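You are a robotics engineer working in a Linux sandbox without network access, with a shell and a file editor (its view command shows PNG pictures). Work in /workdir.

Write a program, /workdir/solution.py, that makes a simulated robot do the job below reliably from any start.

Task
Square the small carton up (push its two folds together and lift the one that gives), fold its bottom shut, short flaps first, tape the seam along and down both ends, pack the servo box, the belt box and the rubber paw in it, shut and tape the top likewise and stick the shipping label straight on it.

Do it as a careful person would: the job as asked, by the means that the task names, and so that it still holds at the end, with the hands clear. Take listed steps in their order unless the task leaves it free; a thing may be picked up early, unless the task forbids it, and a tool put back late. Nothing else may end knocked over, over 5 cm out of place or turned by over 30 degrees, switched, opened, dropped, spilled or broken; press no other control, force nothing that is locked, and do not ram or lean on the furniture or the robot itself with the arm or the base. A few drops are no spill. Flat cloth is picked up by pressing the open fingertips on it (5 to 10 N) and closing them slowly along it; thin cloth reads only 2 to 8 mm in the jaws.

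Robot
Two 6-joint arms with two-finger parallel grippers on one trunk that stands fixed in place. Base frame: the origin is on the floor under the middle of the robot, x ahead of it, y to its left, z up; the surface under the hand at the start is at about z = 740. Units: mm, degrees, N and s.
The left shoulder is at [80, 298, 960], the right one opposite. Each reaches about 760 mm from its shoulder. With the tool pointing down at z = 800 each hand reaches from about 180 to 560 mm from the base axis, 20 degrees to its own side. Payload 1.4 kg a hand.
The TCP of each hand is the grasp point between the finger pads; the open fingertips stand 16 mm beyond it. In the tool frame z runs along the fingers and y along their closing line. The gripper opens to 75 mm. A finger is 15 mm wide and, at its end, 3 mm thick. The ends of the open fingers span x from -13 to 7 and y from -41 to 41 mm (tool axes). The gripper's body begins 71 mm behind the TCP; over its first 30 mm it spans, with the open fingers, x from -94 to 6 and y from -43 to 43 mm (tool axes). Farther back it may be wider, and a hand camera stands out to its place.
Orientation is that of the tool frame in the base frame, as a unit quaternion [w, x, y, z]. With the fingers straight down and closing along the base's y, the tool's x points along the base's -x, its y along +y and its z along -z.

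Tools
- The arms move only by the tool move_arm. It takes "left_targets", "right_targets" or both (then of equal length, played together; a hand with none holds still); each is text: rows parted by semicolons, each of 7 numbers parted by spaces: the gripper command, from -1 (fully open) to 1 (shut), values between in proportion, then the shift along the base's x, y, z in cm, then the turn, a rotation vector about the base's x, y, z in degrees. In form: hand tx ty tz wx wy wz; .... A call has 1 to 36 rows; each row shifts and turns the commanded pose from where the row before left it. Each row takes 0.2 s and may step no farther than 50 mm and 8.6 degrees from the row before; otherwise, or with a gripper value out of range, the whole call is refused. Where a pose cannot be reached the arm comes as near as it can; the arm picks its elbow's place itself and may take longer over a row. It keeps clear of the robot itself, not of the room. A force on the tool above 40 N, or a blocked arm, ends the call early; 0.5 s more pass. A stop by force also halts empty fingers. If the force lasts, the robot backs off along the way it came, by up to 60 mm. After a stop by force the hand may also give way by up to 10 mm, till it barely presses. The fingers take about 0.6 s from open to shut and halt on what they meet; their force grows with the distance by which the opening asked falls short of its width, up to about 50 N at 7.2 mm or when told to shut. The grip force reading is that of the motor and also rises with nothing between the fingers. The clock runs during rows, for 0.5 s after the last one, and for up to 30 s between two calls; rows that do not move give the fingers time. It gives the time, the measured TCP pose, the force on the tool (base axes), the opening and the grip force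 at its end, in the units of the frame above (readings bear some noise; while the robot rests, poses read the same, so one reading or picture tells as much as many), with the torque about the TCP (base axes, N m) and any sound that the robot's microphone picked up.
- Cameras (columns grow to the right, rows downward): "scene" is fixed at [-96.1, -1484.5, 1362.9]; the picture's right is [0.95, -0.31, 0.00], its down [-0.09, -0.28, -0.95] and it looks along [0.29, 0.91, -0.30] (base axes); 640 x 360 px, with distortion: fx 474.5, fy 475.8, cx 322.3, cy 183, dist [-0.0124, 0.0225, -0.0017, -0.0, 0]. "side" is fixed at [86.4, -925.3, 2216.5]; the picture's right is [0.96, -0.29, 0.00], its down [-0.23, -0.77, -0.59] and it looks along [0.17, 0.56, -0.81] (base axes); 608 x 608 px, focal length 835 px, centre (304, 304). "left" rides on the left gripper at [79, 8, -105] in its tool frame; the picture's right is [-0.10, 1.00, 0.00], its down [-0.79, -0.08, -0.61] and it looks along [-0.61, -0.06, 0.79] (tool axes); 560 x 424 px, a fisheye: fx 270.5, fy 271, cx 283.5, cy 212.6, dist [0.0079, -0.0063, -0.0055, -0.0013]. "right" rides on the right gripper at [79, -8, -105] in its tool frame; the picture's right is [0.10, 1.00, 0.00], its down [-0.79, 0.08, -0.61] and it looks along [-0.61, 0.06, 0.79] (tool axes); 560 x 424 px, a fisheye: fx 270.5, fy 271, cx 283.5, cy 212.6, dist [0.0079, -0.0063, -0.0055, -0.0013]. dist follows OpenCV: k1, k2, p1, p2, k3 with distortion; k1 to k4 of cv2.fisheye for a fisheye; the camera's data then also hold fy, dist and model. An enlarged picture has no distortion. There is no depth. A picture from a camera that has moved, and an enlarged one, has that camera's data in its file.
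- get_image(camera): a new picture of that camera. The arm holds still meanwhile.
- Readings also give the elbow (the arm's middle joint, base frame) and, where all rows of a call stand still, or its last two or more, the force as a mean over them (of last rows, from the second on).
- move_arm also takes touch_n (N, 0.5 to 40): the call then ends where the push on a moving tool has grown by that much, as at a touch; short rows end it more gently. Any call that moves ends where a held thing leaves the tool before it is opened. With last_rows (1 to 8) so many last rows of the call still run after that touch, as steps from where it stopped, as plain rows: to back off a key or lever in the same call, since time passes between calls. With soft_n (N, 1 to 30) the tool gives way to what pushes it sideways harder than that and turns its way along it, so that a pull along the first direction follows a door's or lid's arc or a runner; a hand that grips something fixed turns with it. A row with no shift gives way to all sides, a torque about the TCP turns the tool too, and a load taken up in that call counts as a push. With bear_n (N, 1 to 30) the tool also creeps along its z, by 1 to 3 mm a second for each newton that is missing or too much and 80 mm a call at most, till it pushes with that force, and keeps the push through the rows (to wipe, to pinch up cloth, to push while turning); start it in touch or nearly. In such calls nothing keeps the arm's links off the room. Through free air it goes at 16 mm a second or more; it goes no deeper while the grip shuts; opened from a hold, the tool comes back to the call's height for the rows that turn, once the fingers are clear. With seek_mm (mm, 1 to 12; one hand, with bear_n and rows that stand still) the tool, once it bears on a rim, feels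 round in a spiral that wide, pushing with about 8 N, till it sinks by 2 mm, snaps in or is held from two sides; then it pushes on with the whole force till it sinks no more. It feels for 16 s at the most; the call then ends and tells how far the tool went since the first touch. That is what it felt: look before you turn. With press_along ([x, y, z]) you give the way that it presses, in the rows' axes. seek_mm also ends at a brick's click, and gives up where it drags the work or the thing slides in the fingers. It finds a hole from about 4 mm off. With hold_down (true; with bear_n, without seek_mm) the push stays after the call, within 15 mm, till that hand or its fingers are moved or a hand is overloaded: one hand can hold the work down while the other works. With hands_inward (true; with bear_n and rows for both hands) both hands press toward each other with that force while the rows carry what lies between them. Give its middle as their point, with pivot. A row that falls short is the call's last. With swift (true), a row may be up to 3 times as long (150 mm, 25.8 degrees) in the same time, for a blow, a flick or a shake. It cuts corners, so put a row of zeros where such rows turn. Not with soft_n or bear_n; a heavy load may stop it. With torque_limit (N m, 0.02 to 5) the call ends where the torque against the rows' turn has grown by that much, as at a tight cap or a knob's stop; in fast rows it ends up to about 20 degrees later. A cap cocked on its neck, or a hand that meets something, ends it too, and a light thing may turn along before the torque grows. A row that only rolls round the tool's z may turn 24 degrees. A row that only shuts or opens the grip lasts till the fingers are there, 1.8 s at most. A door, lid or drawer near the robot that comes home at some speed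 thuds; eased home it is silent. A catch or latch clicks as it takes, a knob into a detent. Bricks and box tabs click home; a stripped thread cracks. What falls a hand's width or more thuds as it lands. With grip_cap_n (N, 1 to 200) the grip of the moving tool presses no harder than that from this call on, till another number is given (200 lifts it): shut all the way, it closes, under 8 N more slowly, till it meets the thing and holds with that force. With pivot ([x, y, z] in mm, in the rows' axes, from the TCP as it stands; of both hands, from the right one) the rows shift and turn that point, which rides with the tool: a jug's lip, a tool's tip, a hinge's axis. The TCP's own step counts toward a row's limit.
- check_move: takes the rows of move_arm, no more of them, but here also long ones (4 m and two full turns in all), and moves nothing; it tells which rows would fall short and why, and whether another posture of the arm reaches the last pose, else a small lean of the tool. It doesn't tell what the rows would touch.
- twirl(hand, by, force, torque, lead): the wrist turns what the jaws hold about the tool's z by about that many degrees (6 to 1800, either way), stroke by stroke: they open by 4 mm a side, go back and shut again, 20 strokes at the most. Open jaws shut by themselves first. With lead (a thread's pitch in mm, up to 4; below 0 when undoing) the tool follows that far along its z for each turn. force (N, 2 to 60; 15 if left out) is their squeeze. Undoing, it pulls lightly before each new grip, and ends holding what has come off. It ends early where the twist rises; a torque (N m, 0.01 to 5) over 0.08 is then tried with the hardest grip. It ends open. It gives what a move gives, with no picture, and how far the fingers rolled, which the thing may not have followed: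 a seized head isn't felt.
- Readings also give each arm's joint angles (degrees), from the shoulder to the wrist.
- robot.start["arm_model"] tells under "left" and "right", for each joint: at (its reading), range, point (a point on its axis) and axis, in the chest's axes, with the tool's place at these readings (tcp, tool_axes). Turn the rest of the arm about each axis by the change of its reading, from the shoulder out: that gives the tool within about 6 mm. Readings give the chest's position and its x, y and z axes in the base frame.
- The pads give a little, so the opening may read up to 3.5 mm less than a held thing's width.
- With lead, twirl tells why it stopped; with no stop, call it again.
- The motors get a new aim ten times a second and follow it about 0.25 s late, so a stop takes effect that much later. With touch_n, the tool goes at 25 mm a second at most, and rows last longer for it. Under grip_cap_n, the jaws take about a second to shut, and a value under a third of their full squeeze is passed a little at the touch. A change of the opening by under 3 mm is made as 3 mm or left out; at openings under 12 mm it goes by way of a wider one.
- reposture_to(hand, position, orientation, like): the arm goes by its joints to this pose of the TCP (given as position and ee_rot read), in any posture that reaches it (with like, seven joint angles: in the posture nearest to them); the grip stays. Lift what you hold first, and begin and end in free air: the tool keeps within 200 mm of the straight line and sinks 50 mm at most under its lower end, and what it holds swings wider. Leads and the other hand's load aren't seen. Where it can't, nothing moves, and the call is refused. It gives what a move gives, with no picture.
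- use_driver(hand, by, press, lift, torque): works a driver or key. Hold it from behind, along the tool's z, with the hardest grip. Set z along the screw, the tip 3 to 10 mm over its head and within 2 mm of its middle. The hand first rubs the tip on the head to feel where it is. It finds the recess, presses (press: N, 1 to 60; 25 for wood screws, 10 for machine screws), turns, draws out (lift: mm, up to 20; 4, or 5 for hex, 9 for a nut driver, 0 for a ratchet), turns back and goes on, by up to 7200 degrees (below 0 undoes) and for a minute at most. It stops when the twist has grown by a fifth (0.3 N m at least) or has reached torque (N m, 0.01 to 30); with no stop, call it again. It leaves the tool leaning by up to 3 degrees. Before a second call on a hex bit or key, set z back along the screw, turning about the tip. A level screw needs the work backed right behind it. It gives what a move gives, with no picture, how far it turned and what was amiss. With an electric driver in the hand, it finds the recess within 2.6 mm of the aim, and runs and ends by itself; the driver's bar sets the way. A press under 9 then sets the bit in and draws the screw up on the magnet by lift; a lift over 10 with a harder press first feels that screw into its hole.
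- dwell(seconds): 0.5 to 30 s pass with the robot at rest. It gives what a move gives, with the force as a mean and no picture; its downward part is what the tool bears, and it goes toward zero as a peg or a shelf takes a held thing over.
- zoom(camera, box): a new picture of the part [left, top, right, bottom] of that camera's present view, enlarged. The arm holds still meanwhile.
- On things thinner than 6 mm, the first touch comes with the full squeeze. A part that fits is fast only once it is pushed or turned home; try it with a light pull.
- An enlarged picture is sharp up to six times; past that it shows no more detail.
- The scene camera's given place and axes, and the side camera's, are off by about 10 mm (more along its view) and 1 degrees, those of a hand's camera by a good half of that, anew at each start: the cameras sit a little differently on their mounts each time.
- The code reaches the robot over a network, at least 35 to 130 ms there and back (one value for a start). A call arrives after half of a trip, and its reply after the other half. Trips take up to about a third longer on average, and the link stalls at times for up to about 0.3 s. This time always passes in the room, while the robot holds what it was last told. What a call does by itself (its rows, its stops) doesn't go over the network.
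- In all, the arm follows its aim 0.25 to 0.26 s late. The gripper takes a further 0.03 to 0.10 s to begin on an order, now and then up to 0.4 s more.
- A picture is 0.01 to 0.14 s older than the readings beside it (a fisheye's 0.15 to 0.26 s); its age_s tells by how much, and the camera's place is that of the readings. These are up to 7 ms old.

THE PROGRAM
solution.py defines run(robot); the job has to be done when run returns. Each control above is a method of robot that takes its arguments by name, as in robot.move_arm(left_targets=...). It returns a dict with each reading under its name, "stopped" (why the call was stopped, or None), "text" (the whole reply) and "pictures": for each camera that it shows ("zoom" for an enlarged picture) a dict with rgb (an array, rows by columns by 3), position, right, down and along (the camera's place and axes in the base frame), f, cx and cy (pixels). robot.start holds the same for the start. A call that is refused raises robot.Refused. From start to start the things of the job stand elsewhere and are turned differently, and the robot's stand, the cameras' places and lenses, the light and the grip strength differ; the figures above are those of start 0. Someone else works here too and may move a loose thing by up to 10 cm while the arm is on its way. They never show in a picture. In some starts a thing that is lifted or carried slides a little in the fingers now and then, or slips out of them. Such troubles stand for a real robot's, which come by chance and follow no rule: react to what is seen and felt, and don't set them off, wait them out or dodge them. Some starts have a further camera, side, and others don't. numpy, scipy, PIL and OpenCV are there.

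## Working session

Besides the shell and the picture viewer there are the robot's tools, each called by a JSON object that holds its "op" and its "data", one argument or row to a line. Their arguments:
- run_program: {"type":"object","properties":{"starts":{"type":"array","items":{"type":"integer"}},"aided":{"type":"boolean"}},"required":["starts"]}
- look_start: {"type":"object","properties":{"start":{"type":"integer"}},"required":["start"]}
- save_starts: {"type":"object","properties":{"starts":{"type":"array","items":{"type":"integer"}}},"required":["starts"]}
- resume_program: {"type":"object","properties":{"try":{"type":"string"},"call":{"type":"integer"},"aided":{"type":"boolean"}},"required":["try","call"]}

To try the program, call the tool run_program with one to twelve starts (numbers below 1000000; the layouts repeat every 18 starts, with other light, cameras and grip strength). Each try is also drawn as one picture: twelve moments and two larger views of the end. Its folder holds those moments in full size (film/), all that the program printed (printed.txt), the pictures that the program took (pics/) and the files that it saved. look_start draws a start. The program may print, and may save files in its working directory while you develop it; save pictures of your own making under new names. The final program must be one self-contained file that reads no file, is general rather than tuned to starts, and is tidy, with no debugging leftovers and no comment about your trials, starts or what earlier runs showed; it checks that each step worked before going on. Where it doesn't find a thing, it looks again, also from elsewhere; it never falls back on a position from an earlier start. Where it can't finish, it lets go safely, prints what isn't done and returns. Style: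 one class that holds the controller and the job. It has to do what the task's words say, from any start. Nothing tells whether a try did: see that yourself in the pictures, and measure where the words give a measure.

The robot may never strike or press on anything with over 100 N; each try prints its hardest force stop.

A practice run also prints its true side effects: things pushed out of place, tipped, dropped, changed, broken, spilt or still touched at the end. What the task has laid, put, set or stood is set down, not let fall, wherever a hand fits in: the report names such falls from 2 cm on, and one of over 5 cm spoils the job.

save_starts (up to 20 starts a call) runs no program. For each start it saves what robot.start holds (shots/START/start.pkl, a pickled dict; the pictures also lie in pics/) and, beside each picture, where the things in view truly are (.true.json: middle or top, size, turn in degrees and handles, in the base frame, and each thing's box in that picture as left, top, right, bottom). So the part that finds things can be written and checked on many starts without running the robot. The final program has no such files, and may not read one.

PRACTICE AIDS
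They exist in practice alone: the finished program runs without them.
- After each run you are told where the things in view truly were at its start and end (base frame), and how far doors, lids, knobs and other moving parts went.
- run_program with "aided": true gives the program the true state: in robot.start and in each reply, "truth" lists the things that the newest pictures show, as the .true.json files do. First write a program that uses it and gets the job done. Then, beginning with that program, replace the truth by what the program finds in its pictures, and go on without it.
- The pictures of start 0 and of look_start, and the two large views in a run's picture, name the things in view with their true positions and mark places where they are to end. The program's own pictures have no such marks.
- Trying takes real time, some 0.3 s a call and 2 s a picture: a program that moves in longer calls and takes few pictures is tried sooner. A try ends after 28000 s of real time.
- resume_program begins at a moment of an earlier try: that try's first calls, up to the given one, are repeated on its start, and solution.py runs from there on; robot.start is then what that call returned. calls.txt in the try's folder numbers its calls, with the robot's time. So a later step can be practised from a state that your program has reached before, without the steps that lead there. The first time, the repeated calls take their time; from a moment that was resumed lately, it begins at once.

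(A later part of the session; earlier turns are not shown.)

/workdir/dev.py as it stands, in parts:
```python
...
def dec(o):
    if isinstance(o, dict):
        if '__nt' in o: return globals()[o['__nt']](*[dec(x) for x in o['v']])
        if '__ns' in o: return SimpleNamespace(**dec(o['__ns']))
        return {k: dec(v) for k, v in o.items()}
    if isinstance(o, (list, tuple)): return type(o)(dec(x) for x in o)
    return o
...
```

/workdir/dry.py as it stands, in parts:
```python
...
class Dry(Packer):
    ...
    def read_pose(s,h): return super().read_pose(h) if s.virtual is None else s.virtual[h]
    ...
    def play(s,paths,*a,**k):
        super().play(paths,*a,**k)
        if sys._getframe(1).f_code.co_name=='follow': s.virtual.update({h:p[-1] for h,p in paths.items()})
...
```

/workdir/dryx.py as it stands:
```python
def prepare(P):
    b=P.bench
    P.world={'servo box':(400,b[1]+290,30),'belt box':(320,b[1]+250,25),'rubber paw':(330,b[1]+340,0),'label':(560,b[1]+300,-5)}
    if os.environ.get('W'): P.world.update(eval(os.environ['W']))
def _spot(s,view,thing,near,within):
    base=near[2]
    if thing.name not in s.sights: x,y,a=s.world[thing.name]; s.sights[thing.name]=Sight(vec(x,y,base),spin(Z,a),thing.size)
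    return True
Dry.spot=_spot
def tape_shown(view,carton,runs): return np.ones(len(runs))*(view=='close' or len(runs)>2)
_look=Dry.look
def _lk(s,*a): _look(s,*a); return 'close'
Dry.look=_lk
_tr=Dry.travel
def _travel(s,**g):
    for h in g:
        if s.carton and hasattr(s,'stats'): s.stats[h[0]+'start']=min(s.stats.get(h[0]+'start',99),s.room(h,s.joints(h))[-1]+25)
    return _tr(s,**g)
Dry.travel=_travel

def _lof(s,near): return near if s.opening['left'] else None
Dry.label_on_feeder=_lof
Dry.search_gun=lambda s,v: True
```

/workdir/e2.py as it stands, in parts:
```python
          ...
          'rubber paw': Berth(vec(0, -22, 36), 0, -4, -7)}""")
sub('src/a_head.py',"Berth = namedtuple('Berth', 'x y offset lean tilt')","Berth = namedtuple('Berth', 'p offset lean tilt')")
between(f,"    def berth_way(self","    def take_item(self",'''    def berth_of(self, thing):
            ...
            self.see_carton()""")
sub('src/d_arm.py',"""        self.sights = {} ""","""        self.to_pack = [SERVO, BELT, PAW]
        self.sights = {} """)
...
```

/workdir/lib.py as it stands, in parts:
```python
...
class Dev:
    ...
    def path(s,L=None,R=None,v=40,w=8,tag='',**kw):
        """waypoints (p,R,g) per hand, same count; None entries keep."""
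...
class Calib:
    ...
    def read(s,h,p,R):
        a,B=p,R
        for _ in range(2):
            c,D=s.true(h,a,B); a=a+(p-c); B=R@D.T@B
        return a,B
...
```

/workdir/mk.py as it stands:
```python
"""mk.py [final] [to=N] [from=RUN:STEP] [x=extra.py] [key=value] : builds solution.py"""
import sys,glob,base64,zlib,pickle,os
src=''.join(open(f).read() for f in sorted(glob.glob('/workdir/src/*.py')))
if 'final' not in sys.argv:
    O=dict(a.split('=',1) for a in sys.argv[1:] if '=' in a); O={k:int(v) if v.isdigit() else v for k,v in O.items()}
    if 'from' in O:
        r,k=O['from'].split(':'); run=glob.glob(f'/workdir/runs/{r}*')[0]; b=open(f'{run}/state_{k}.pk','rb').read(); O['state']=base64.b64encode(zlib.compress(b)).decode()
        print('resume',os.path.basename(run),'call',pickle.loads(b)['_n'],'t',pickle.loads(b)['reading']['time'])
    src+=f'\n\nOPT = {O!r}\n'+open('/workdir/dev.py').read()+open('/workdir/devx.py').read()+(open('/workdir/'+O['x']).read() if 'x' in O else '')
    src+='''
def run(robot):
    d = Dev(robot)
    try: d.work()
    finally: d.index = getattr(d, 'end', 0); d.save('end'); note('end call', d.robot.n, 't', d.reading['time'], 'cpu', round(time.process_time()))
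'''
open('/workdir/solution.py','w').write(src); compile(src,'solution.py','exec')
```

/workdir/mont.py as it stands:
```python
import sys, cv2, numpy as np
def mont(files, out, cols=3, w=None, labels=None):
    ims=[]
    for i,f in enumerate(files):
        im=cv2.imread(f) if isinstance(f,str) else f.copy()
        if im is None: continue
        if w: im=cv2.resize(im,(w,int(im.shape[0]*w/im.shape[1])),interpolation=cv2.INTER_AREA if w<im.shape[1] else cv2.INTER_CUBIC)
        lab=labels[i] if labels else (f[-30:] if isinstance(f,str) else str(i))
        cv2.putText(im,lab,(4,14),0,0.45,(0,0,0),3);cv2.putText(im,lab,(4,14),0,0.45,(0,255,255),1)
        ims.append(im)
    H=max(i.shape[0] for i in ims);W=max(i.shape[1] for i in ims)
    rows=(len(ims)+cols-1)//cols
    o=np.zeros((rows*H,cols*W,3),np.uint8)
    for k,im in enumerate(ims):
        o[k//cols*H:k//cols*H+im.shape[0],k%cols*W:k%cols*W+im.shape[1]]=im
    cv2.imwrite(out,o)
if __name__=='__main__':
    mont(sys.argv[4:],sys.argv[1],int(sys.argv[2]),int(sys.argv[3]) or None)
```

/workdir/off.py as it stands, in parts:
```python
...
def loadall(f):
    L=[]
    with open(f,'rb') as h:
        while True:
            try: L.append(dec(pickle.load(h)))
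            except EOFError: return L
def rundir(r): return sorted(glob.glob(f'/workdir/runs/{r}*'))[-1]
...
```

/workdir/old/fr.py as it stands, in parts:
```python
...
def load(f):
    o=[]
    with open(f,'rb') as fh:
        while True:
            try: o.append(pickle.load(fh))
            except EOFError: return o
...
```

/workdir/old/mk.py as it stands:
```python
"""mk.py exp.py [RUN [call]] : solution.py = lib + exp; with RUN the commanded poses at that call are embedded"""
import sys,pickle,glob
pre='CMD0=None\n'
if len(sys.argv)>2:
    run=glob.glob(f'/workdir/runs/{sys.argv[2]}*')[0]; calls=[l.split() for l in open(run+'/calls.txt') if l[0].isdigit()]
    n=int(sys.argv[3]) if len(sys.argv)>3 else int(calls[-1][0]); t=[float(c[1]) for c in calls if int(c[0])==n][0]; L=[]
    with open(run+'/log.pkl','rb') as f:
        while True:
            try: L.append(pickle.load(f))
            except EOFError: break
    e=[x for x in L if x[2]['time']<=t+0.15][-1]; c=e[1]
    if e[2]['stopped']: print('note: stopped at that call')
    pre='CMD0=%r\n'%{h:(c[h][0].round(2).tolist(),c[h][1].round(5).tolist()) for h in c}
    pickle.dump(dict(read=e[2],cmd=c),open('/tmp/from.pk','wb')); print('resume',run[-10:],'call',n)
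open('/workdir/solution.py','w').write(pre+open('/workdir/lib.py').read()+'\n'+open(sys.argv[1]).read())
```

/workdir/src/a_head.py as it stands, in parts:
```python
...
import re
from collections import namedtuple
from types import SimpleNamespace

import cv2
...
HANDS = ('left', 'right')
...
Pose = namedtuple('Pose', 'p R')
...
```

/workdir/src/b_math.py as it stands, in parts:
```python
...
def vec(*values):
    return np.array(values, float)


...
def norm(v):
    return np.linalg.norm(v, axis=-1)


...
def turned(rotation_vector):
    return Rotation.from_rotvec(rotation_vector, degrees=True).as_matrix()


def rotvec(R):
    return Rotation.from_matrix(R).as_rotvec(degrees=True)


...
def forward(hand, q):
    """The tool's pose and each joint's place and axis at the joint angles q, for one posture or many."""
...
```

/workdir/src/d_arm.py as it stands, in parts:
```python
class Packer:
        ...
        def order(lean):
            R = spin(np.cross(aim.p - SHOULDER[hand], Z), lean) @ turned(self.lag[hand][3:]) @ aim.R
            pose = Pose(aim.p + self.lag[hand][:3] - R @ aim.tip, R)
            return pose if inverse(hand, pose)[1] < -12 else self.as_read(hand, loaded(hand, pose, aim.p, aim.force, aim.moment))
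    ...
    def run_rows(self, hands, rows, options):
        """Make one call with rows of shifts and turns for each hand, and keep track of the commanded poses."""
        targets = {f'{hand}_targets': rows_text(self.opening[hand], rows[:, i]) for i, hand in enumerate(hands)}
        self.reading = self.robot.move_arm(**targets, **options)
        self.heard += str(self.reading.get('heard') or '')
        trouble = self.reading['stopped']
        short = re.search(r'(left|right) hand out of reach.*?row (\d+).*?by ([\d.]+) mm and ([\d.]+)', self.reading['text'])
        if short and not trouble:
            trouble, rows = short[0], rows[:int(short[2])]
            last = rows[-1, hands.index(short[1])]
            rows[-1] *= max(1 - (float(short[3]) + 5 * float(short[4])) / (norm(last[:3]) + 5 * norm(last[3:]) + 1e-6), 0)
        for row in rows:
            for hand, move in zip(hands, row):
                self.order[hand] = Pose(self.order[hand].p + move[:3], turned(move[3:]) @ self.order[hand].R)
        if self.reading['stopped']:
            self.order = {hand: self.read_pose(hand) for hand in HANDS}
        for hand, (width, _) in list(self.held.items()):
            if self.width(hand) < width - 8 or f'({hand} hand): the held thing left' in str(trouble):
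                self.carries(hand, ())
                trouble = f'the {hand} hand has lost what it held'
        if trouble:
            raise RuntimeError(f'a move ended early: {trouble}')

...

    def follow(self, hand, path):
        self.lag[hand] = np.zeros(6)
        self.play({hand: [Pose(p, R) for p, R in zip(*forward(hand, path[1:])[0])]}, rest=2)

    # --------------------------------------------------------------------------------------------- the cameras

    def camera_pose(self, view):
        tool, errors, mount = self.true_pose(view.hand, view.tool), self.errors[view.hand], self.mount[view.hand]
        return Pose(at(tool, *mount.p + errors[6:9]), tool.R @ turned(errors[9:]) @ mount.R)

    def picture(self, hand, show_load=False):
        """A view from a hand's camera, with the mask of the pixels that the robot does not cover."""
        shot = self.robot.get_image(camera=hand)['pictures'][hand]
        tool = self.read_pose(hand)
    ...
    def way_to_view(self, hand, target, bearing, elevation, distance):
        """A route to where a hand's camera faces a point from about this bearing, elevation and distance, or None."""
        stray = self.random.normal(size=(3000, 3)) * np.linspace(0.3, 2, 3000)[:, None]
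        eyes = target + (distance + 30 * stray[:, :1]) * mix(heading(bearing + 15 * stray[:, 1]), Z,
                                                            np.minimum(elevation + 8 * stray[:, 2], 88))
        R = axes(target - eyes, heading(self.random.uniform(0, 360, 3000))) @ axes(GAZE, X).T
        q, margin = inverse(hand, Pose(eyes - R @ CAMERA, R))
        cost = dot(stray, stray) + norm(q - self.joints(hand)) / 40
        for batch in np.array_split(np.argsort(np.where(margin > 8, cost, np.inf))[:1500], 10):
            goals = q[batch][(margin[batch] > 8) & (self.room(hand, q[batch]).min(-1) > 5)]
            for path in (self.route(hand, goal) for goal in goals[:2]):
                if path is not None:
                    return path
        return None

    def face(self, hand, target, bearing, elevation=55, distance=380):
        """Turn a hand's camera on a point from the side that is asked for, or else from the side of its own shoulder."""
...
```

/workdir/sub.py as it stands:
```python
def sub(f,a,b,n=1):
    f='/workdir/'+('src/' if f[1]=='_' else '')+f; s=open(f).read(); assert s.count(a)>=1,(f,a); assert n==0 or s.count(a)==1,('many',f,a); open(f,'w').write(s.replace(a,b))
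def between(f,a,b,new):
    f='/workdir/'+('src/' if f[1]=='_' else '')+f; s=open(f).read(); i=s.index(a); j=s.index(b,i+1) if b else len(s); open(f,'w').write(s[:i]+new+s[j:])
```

```bash
cd /workdir && cat > t62.py <<'E'
exec(open('off.py').read())
for run in sys.argv[1:]:
    C=loadall(rundir(run)+'/calls.pk')
    st=dec(pickle.load(open(rundir(run)+'/state_0.pk','rb'))); order=dict(st['order']); D={h:{} for h in HANDS}
    for i,c in enumerate(C):
        if c['name']!='move_arm': continue
        r=c['reply']; a=c['args']
        for h in HANDS:
            if h+'_targets' in a:
                for row in a[h+'_targets'].split(';'):
                    v=np.array([float(x) for x in row.split()]); order[h]=Pose(order[h].p+10*v[1:4],turned(v[4:])@order[h].R)
                if i+1<len(C) and C[i+1]['name']=='get_image':
                    w,x,y,z=r[h+'_ee_rot']; R=Rotation.from_quat([x,y,z,w]).as_matrix()
                    D[h].setdefault(c['n']//200,[]).append(np.r_[vec(*r[h+'_position'])-order[h].p,rotvec(R@order[h].R.T)])
    for h in HANDS: print(run,h,' | '.join(str(np.median(v,0).round(1)) for k,v in D[h].items()))
E
python3 t62.py 097_start13{1,2,3,4,5,6,7,8,9} 089_start112; grep -n "TROUBLE" runs/089_start112/notes.txt | cut -c1-260; cat x3.py | head -30
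```

```text
097_start131 left [-0.2  0.4 -3.4  0.2  0.2  0.1] | [-0.2  0.6 -2.1  0.1  0.5  0.2] | [-0.3 -0.9  0.9 -0.1 -0.6 -0.1] | [-1.3  0.2  0.3  0.3 -0.2 -0.1]
097_start131 right [ 0.2 -0.4 -1.9 -0.1  0.4 -0.1] | [ 3.6  0.8 -0.9 -0.1  0.3 -0.1] | [ 8.1  0.9 -2.3 -0.4  0.6 -0.2] | [ 5.6  0.4 -0.8 -0.4  0.6  0.2] | [ 5.3  0.7  2.1 -0.1 -0.5  0. ]
097_start132 left [-0.5  0.8 -4.3  0.3  0.4  0.1] | [ 0.6  0.6 -0.6 -0.   1.1  0.2] | [ 2.   1.4  3.  -0.3 -0.5  0.1] | [ 5.7 -0.7  5.2  0.1  0.3 -0.3] | [ 3.8  2.9  5.6 -0.2 -0.3 -0.5]
097_start132 right [ 0.1 -0.5 -2.3 -0.1  0.3 -0.1] | [ 2.2 -0.6 -0.8 -0.   0.1 -0.1] | [-0.9 -2.1 -2.7 -0.3  0.4 -0.1] | [-0.2 -1.7 -0.7 -0.3  0.3 -0.1] | [-0.9 -1.  -0.6  0.5 -0.  -0.4]
097_start133 left [ 0.4  0.3 -3.   0.2  0.4  0.2] | [-0.4 -2.4 -3.7 -0.2  1.1 -0.2] | [ 1.9 -3.5  0.4 -0.2  0.  -0.1] | [ 1.4 -3.6  0.3  0.6 -0.3 -0.4] | [-0.5 -2.1  3.7 -0.5 -0.9 -0.7]
097_start133 right [ 0.1 -1.4 -1.7 -0.2  0.3 -0. ] | [ 1.9 -0.9 -1.4 -0.1  0.2  0.2] | [ 4.  -0.2 -3.6 -0.3  0.5  0.2] | [ 3.4 -0.8 -3.1 -0.3  0.5  0.1] | [ 1.2  1.2  0.1 -0.3  0.   0.2]
097_start134 left [-0.3  0.3 -3.9  0.2  0.6 -0. ] | [-1.3  1.2 -0.8 -0.3  0.7  0.6] | [-5.   1.5 -0.8 -0.3 -0.1  0.3] | [-4.2  5.6 -2.5  0.2  0.2  0.1] | [-4.5  6.2  1.1  0.1 -0.6 -0.1]
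097_start134 right [ 0.2  0.2 -1.4 -0.   0.5 -0.1] | [ 2.2  1.6  0.6  0.   0.2 -0.3] | [ 1.9  0.2 -0.6  0.4  0.4 -0.5] | [ 1.8 -0.2  0.   0.2 -0.  -0.6] | [ 0.4  2.1 -2.1  0.4 -0.2 -0.3]
097_start135 left [ 0.   0.8 -4.1  0.2  0.1  0. ] | [ 2.8 -0.3 -1.8  0.1  0.6 -0. ] | [ 2.6  0.6 -1.6 -0.1 -0.4  0. ] | [ 4.4 -2.9 -3.4  0.6  0.3 -0.4] | [ 2.2 -1.3  0.9 -0.  -0.8 -0.8]
097_start135 right [ 0.1 -0.7 -3.7 -0.1  0.4 -0.1] | [ 1.8  0.7 -1.2 -0.3  0.5  0.2] | [ 3.6  0.6 -1.4 -0.3  0.7 -0. ] | [ 2.9  1.8 -1.2 -0.2  0.7 -0. ] | [ 4.6  2.8  1.2 -0.1 -0.2  0.2]
097_start136 left [-0.2  1.  -2.4  0.2  0.3  0.2] | [-1.4 -0.2 -1.8  0.2  0.7  0.2] | [-1.7 -1.6 -1.2 -0.  -0.   0.1] | [-1.6  0.5 -5.6  0.2  0.4  0. ] | [-1.6  0.8 -4.8  0.2  0.6  0. ] | [-3.3  2.4 -3.8  0.2 -0.2 -0.1]
097_start136 right [ 0.4 -1.3 -2.3 -0.3  0.3 -0.2] | [ 0.4 -1.6 -2.3  0.2  0.2 -0.1] | [ 2.7 -1.8 -3.6 -0.2  0.2  0. ] | [ 2.3  0.2 -2.  -0.2  0.1 -0.2] | [ 3.7  1.3 -2.  -0.2 -0.2 -0.2] | [ 2.6  1.  -4.5  0.1  0.2 -0.6]
097_start137 left [ 0.2  0.5 -3.8  0.1  0.4  0.1] | [ 1.   0.9 -1.8  0.3  1.1 -0.2] | [ 3.6  1.3 -1.8 -0.  -0.1 -0.5] | [ 0.5 -2.5 -5.   0.7  0.3 -0.3] | [-1.1 -1.9  1.6 -0.1 -1.2 -0.8]
097_start137 right [ 0.1 -0.7 -1.5 -0.1  0.5 -0.1] | [ 0.9 -1.3 -0.9  0.   0.5 -0.3] | [ 3.4 -0.2 -0.4 -0.3  0.7 -0.3] | [ 2.5 -2.1 -0.5 -0.1  0.6 -0.2] | [ 1.9 -3.   0.8  0.4  0.1 -0.2]
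097_start138 left [ 0.1  0.5 -3.2  0.1  0.4  0. ] | [ 1.3 -0.2 -4.2  0.4  0.6  0.1] | [ 2.4 -1.  -2.  -0.  -0.2 -0.1] | [ 3.3 -1.8 -0.9  0.5  0.2  0. ] | [ 1.6 -1.6 -3.9  0.2 -0.1 -0.3]
097_start138 right [ 0.7 -0.8 -2.1 -0.1  0.2 -0. ] | [ 0.  -4.8 -2.2  0.1  0.3 -0.1] | [ 2.8 -6.9 -2.2 -0.2  0.4 -0.3] | [ 0.9 -8.   0.6 -0.1  0.4 -0.3] | [  2.4 -10.3   2.    0.6  -0.3  -0.3]
097_start139 left [ 0.6 -0.   0.1  0.1  0.2 -0.1] | [ 3.6 -0.5 -1.6 -0.2  0.9  0.4] | [ 3.4 -0.8  1.8  0.1 -0.6  0.2] | [ 2.  -2.8  0.4  0.2  0.1 -0.1] | [ 3.6 -2.3  2.7 -0.6  0.2  0.3]
097_start139 right [-0.2 -1.3 -1.9 -0.   0.6 -0.2] | [ 0.6 -2.2 -2.3 -0.1  0.3 -0.3] | [ 0.2 -5.4 -4.3 -0.   0.9 -0.3] | [-1.4 -7.2 -4.5 -0.2  0.6 -0.1] | [-2.9 -9.7 -4.1  0.7 -0.2  0. ]
089_start112 left [ 0.2 -0.   0.   0.3  0.1  0.2] | [ 0.9 -2.4  4.8 -0.  -0.1  0.5] | [-0.9 -3.6  8.6 -0.3  0.1  0.1]
089_start112 right [-0.4 -0.4 -3.6 -0.1 -0.5 -0.2] | [ 2.4 -0.6 -2.2  2.4 -0.5  1.7] | [ 2.4 -1.7 -4.4 -1.9 -1.4 -0.2] | [ 1.1 -1.1 -3.1  1.  -1.6  1. ] | [ 2.5 -2.9 -2.9 -2.4 -0.5  0.8]
8:60   TROUBLE a move ended early: right hand out of reach, approached as far as the arm can: row 1 (row 1: the arm can't take that pose from this posture; short by  ['lay_gun', 'grip', 'run_rows']
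class Dev(Dev):
    def work(s):
        r=s.robot
        def mv(**k):
            o={a:v for a,v in k.items() if a not in HANDS}
            s.reading=r.move_arm(**{f'{h}_targets':'; '.join(' '.join(map(str,(1,*row,0,0,0)[:7])) for row in k[h]) for h in HANDS if h in k},**o); show(str({h:(len(k[h]),k[h][0]) for h in HANDS if h in k}))
        def show(t):
            R=s.reading; print(t,R['time'],*[f"{h[0]} {fmt(R[h+'_position'])} F {fmt(R[h+'_wrist_force'])}" for h in HANDS],'|',' / '.join(l for l in R['text'].split('\n') if l and not l.startswith(('left_','right_','time','chest')))[:260])
        s.opening={h:SHUT for h in HANDS}; s.travel(left=HOME,right=HOME); show('home'); print([fmt(s.order[h].p) for h in HANDS])
        mv(left=[(0,4.9,0)]*12,right=[(0,0,0.5)]*12); mv(left=[(0,-4.9,0)]*3); mv(right=[(0,0,0)]*3)
        for h in HANDS:
            o=s.order[h]; x,y,z,w=Rotation.from_matrix(o.R).as_quat(); s.reading=r.reposture_to(hand=h,position=o.p.tolist(),orientation=[w,x,y,z]); show('reposture')
        for h in HANDS:
            o=s.read_pose(h); x,y,z,w=Rotation.from_matrix(o.R).as_quat(); s.reading=r.reposture_to(hand=h,position=o.p.tolist(),orientation=[w,x,y,z]); show('reposture in place'); s.order[h]=o
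        D=axes(-Z,-X)
        s.floor=0; s.travel(left=Aim(vec(380,20,800),D),right=Aim(vec(380,-200,800),D)); show('above')
        mv(left=[(0,0,-1)]*10); mv(right=[(0,0,-1)]*12,touch_n=6); mv(left=[(0,0,1)]*10,right=[(0,0,1)]*10)
        s.order={h:s.read_pose(h) for h in HANDS}; s.travel(left=Aim(vec(380,20,800),D),right=Aim(vec(380,-200,800),D)); show('above')
        mv(left=[(0,0,-1)]*10); mv(left=[(0,0,0)]*12,right=[(0,0,-1)]*12,touch_n=6); mv(left=[(0,0,1)]*10,right=[(0,0,1)]*10)
        s.order={h:s.read_pose(h) for h in HANDS}; s.travel(left=Aim(vec(380,20,800),D),right=Aim(vec(380,-200,800),D)); show('above')
        mv(left=[(0,0,-1)]*10); mv(right=[(0,0,-1)]*30); mv(left=[(0,0,1)]*10,right=[(0,0,1)]*10)
        s.order={h:s.read_pose(h) for h in HANDS}; s.travel(left=Aim(vec(380,20,800),D),right=Aim(vec(380,-200,800),D)); show('above')
        mv(left=[(0,0,-1)]*10); mv(left=[(0,0,0)]*30,right=[(0,0,-1)]*30); mv(left=[(0,0,1)]*10,right=[(0,0,1)]*10)
        s.order={h:s.read_pose(h) for h in HANDS}; s.travel(left=Aim(vec(380,20,900),D),right=Aim(vec(380,-200,900),D)); show('above')
        mv(right=[(0,4.9,0)]*6); mv(right=[(0,-4.9,0)]*3)
```

```bash
cd /workdir && grep -l "reposture in place" runs/*/printed.txt; grep -h -A12 "^home" $(grep -l "reposture in place" runs/*/printed.txt | head -1) | cut -c1-420
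```

```text
runs/069_start0/printed.txt
home 6.9 l 359 360 960 F 3 -0 1 r 359 -360 959 F 1 0 0 | right joints allow a turn about the tool's z of: [130.0, -110.0]
['359 360 961', '359 -360 961']
{'left': (12, (0, 4.9, 0)), 'right': (12, (0, 0, 0.5))} 8.7 l 357 635 965 F 2 0 1 r 357 -359 986 F -0 0 -2 | left hand out of reach, approached as far as the arm can: row 6 (row 6: joint 4 at its end (1 is at the shoulder); short by 20.0 mm and 0.0 degrees) / left joints allow a turn about the tool's z of: [70.0, 0.0] / right joints allow a turn about the tool's z of
{'left': (3, (0, -4.9, 0))} 9.9 l 358 488 959 F 1 1 0 r 357 -360 987 F 0 1 -2 | left joints allow a turn about the tool's z of: [90.0, -150.0]
{'right': (3, (0, 0, 0))} 11.2 l 358 487 959 F 2 1 0 r 357 -360 987 F 1 0 -1 | right joints allow a turn about the tool's z of: [130.0, -110.0]
reposture 12.2 l 361 360 959 F 3 -0 2 r 357 -360 987 F -0 1 -1 | 
reposture 13.2 l 361 359 959 F 3 -0 0 r 360 -361 960 F 3 -1 1 | 
reposture in place 14.0 l 360 359 958 F -1 1 1 r 359 -361 960 F 3 0 1 | 
reposture in place 14.8 l 360 359 958 F -1 0 -0 r 359 -360 959 F -1 0 0 | 
above 23.3 l 382 18 823 F -3 1 0 r 385 -199 823 F 0 -1 1 | right joints allow a turn about the tool's z of: [100.0, -140.0]
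{'left': (10, (0, 0, -1))} 25.9 l 385 14 763 F -3 3 15 r 385 -199 823 F 0 -1 2 | left joints allow a turn about the tool's z of: [160.0, -80.0]
{'right': (12, (0, 0, -1))} 29.2 l 384 15 766 F -0 0 1 r 387 -199 768 F -0 -0 1 | right joints allow a turn about the tool's z of: [100.0, -140.0] / stopped in row 7 (right hand): the force on the tool changed by as much as was asked; the commanded pose now lies on the row's line, as far along as the tool got
{'left': (10, (0, 0, 1)), 'right': (10, (0, 0, 1))} 31.8 l 383 17 855 F -0 0 -1 r 385 -200 861 F -0 0 -2 | left joints allow a turn about the tool's z of: [160.0, -80.0] / right joints allow a turn about the tool's z of: [100.0, -140.0]
```

```bash
cd /workdir && cat dry.py | head -60; python3 - <<'E'
from sub import *
sub('d_arm.py','''        if short and not trouble:
''','''        if short and rows.any() and not trouble:
''')
sub('d_arm.py','''    def follow(self, hand, path):
        self.lag[hand] = np.zeros(6)
        self.play({hand: [Pose(p, R) for p, R in zip(*forward(hand, path[1:])[0])]}, rest=2)
''','''    def follow(self, hand, path):
        self.lag[hand] = np.zeros(6)
        self.play({hand: [Pose(p, R) for p, R in zip(*forward(hand, path[1:])[0])]}, rest=2)

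    def anchor(self, hand):
        """If a hand in free air rests well off the sum of its rows, order that pose anew in absolute terms."""
        order, read = self.order[hand], self.read_pose(hand)
        if not any(self.busy.values()) and (norm(order.p - read.p) > 7 or norm(rotvec(order.R @ read.R.T)) > 2):
            x, y, z, w = Rotation.from_matrix(order.R).as_quat().tolist()
            with suppress(self.robot.Refused):
                self.reading = self.robot.reposture_to(hand=hand, position=order.p.tolist(), orientation=[w, x, y, z],
                                                       like=self.reading[f'{hand}_joint angles'])
''')
sub('d_arm.py','''            if path is not None:
                return self.follow(hand, path)
        raise RuntimeError(f'the {hand} camera finds no place to look from')
''','''            if path is not None:
                self.follow(hand, path)
                return self.anchor(hand)
        raise RuntimeError(f'the {hand} camera finds no place to look from')
''')
sub('a_head.py','''from collections import namedtuple
''','''from collections import namedtuple
from contextlib import suppress
''')
E
grep -n "busy" src/*.py
```

```text
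"""dry.py [bench x y] : the whole job on a mock robot with perfect tracking; prints the least gaps per step"""
exec(open('/workdir/off.py').read())
class Mock:
    class Refused(Exception): pass
    def __init__(s): s.start=pickle.load(open('/workdir/shots/0/start.pkl','rb')); s.n=0; s.rows=0
    def move_arm(s,**k):
        s.n+=1; s.rows+=2.5+len(next(v for a,v in k.items() if a.endswith('targets')).split(';')); return {'stopped':None,'text':'','heard':'rip'}
    def dwell(s,seconds): s.rows+=seconds*5; return {}
class Dry(Packer):
    def __init__(s,base=None):
        s.virtual=None; super().__init__(Mock()); s.virtual=dict(s.order); s.stats={}; s.expect=OPEN; s.expect_hand=None; s.trace=[]
    def read_pose(s,h): return super().read_pose(h) if s.virtual is None else s.virtual[h]
    def width(s,h): return s.opening[h] or (s.expect if len(s.load[h]) or s.expect_hand==h else 0)
    def grip(s,h,o,**k):
        s.opening[h]=o; f=sys._getframe(1).f_code.co_name
        s.expect={'take_gun':22,'carry':2.6,'take_item':41,'take_label':0.4}.get(f,o); s.expect_hand=h; return s.expect
    def check(s):
        S={h:s.spheres(h,inverse(h,s.virtual[h])[0]) for h in HANDS}
        L=s.load; s.load={h:() for h in HANDS}; S0={h:s.spheres(h,inverse(h,s.virtual[h])[0]) for h in HANDS}; s.load=L; S1=S
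        g={'arms':(cdist(S['left'][0],S['right'][0])-S['left'][1][:,None]-S['right'][1]).min()}
        S=S1
        for h in HANDS:
            g[h[0]+'beam']=box_gap(TRUNK[0],*S[h]); g[h[0]+'leaf']=box_gap(s.leaflet,*S[h]); g[h[0]+'lim']=inverse(h,s.order[h])[1]
        for k,v in g.items(): s.stats[k]=min(s.stats.get(k,999),v)
    def play(s,paths,*a,**k):
        super().play(paths,*a,**k)
        if sys._getframe(1).f_code.co_name=='follow': s.virtual.update({h:p[-1] for h,p in paths.items()})
    def drive(s,step=12,swing=5,gain=0.5,turn_gain=0.0,**aims):
        aims={h:a if isinstance(a,list) else [a] for h,a in aims.items()}
        for row in zip(*aims.values()):
            s.play({h:[s.command(h,a)[0]] for h,a in zip(aims,row)},step,swing); s.robot.n-=1; s.robot.rows-=2.5
            mine={}
            for h,a in zip(aims,row):
                c=s.order[h]; ideal=s.as_read(h,loaded(h,Pose(a.p-a.R@a.tip,a.R),a.p,a.force,a.moment)) if inverse(h,Pose(a.p-a.R@a.tip,a.R))[1]>-3 else s.as_read(h,Pose(a.p-a.R@a.tip,a.R))
                lean=rotvec(c.R@ideal.R.T); R=turned(lean)@a.R; mine[h[0]+'lean']=-norm(lean)
                s.virtual[h]=s.as_read(h,Pose(a.p-R@a.tip,R)); s.busy[h]=a.force.any() or len(s.load[h])>0
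            old=s.stats; s.stats=mine; s.check(); s.trace.append((sys._getframe(1).f_code.co_name,{h:(a.p.round(),inverse(h,s.order[h])[0].round()) for h,a in zip(aims,row)},s.stats)); s.stats={k:min(old.get(k,999),mine.get(k,999)) for k in {*old,*mine}}
        s.robot.n+=1; s.robot.rows+=2.5
        return {h:ZERO for h in aims}
    def picture(s,h,**k): s.stats['pics']=s.stats.get('pics',0)+1; return None
    def fit_carton(s,*a,**k): return 1
    def fit_gun(s,*a,**k): return True
    def fit_parts(s,v,c,*a,**k): return c,1
    def gun_in_hand(s,h): return h
    def see_tipped(s): s.see_carton()
    def insist(s,done,act,look=None,tries=3):
        for _ in range(tries):
            if done(): return
            act(); (look or s.see_carton)()
        assert done()
exec(open('/workdir/dryx.py').read())
def setup(bench,near=None,leaf=None,gun=(450,-450,0,0)):
    P=Dry(); near=near or bench[0]-170; leaf=leaf or near+385; cells=stack(MAP_X[:,None],MAP_Y,TABLE)
    P.edge_room=np.minimum(cells[...,0]-near,cells[...,1]+650).astype(np.float32); P.free_room=np.minimum(leaf-cells[...,0],bench[1]+190-cells[...,1]).astype(np.float32)
    R=axes(mix(-X,Z,36),Y); P.leaflet=Box(vec(leaf,bench[1],TABLE)+R@vec(0,np.sign(R[2,1])*130,-50),R,vec(280,230,50)); P.bench=vec(*bench); P.dock=P.bench+(-45,22); P.gun=vec(*gun); P.floor=TABLE+90
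    P.carton=FLAT._replace(x=near+200,y=bench[1]-60,yaw=-110); P.opening={h:SHUT for h in HANDS}; P.travel(left=HOME,right=HOME); prepare(P); return P
def flag(st): return ' '.join(f'{k} {v:.0f}' for k,v in st.items() if v<{'arms':5,'beam':12,'leaf':20,'lean':-1.5,'lim':-1,'start':8}.get(k if k=='arms' else k[1:],-99))
def go(P,verbose=True,show=()):
    bad=[]
    for i,(name,step) in enumerate(P.steps()):
src/d_arm.py:16:        self.busy = {hand: False for hand in HANDS}    # whether a hand presses on something or holds it
src/d_arm.py:119:            self.busy[hand] = aim.force.any() or len(self.load[hand]) > 0
src/d_arm.py:180:        idle = {hand for hand in HANDS if not self.busy[hand]}
src/d_arm.py:201:        if not any(self.busy.values()) and (norm(order.p - read.p) > 7 or norm(rotvec(order.R @ read.R.T)) > 2):
src/e_see.py:135:            if self.busy['left']:
src/f_job.py:86:        self.busy[hand], self.opening[hand] = False, min(self.width(hand) + 16, OPEN)
```

```bash
cd /workdir && awk 'length>130' src/*.py; python3 dry.py 425 -70 2>&1 | tail -25 | cut -c1-200; python3 mk.py
```

```text
1 lay the tape gun ready 9 calls 22 s 2 pics 
2 lay the flat carton out 8 calls 28 s 2 pics 
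3 square the carton up 18 calls 45 s 3 pics 
4 stand it on its top 22 calls 51 s 4 pics rlean -4
5 turn the carton to shut its bottom 8 calls 21 s 2 pics rlean -4
6 fold the short flaps of the bottom 62 calls 131 s 6 pics rlean -14
7 fold the long flaps of the bottom 33 calls 66 s 4 pics 
8 tape the bottom 69 calls 145 s 8 pics 
9 tip the carton over 33 calls 65 s 4 pics rlean -6
10 stand it on its bottom 8 calls 23 s 2 pics 
11 turn it for packing 8 calls 16 s 2 pics 
12 pack the servo box, the belt box and the rubber paw 56 calls 135 s 16 pics llean -6
13 turn the carton to shut its top 8 calls 18 s 2 pics 
14 fold the short flaps of the top 61 calls 130 s 6 pics rlean -4
15 fold the long flaps of the top 32 calls 63 s 4 pics 
16 tape the top 69 calls 146 s 8 pics 
17 stick the label on 46 calls 122 s 6 pics arms 3
18 put the tape gun back 9 calls 24 s 2 pics 
[425. -70.] 4:rlean -4 | 5:rlean -4 | 6:rlean -14 | 9:rlean -6 | 12:llean -6 | 14:rlean -4 | 17:arms 3
```

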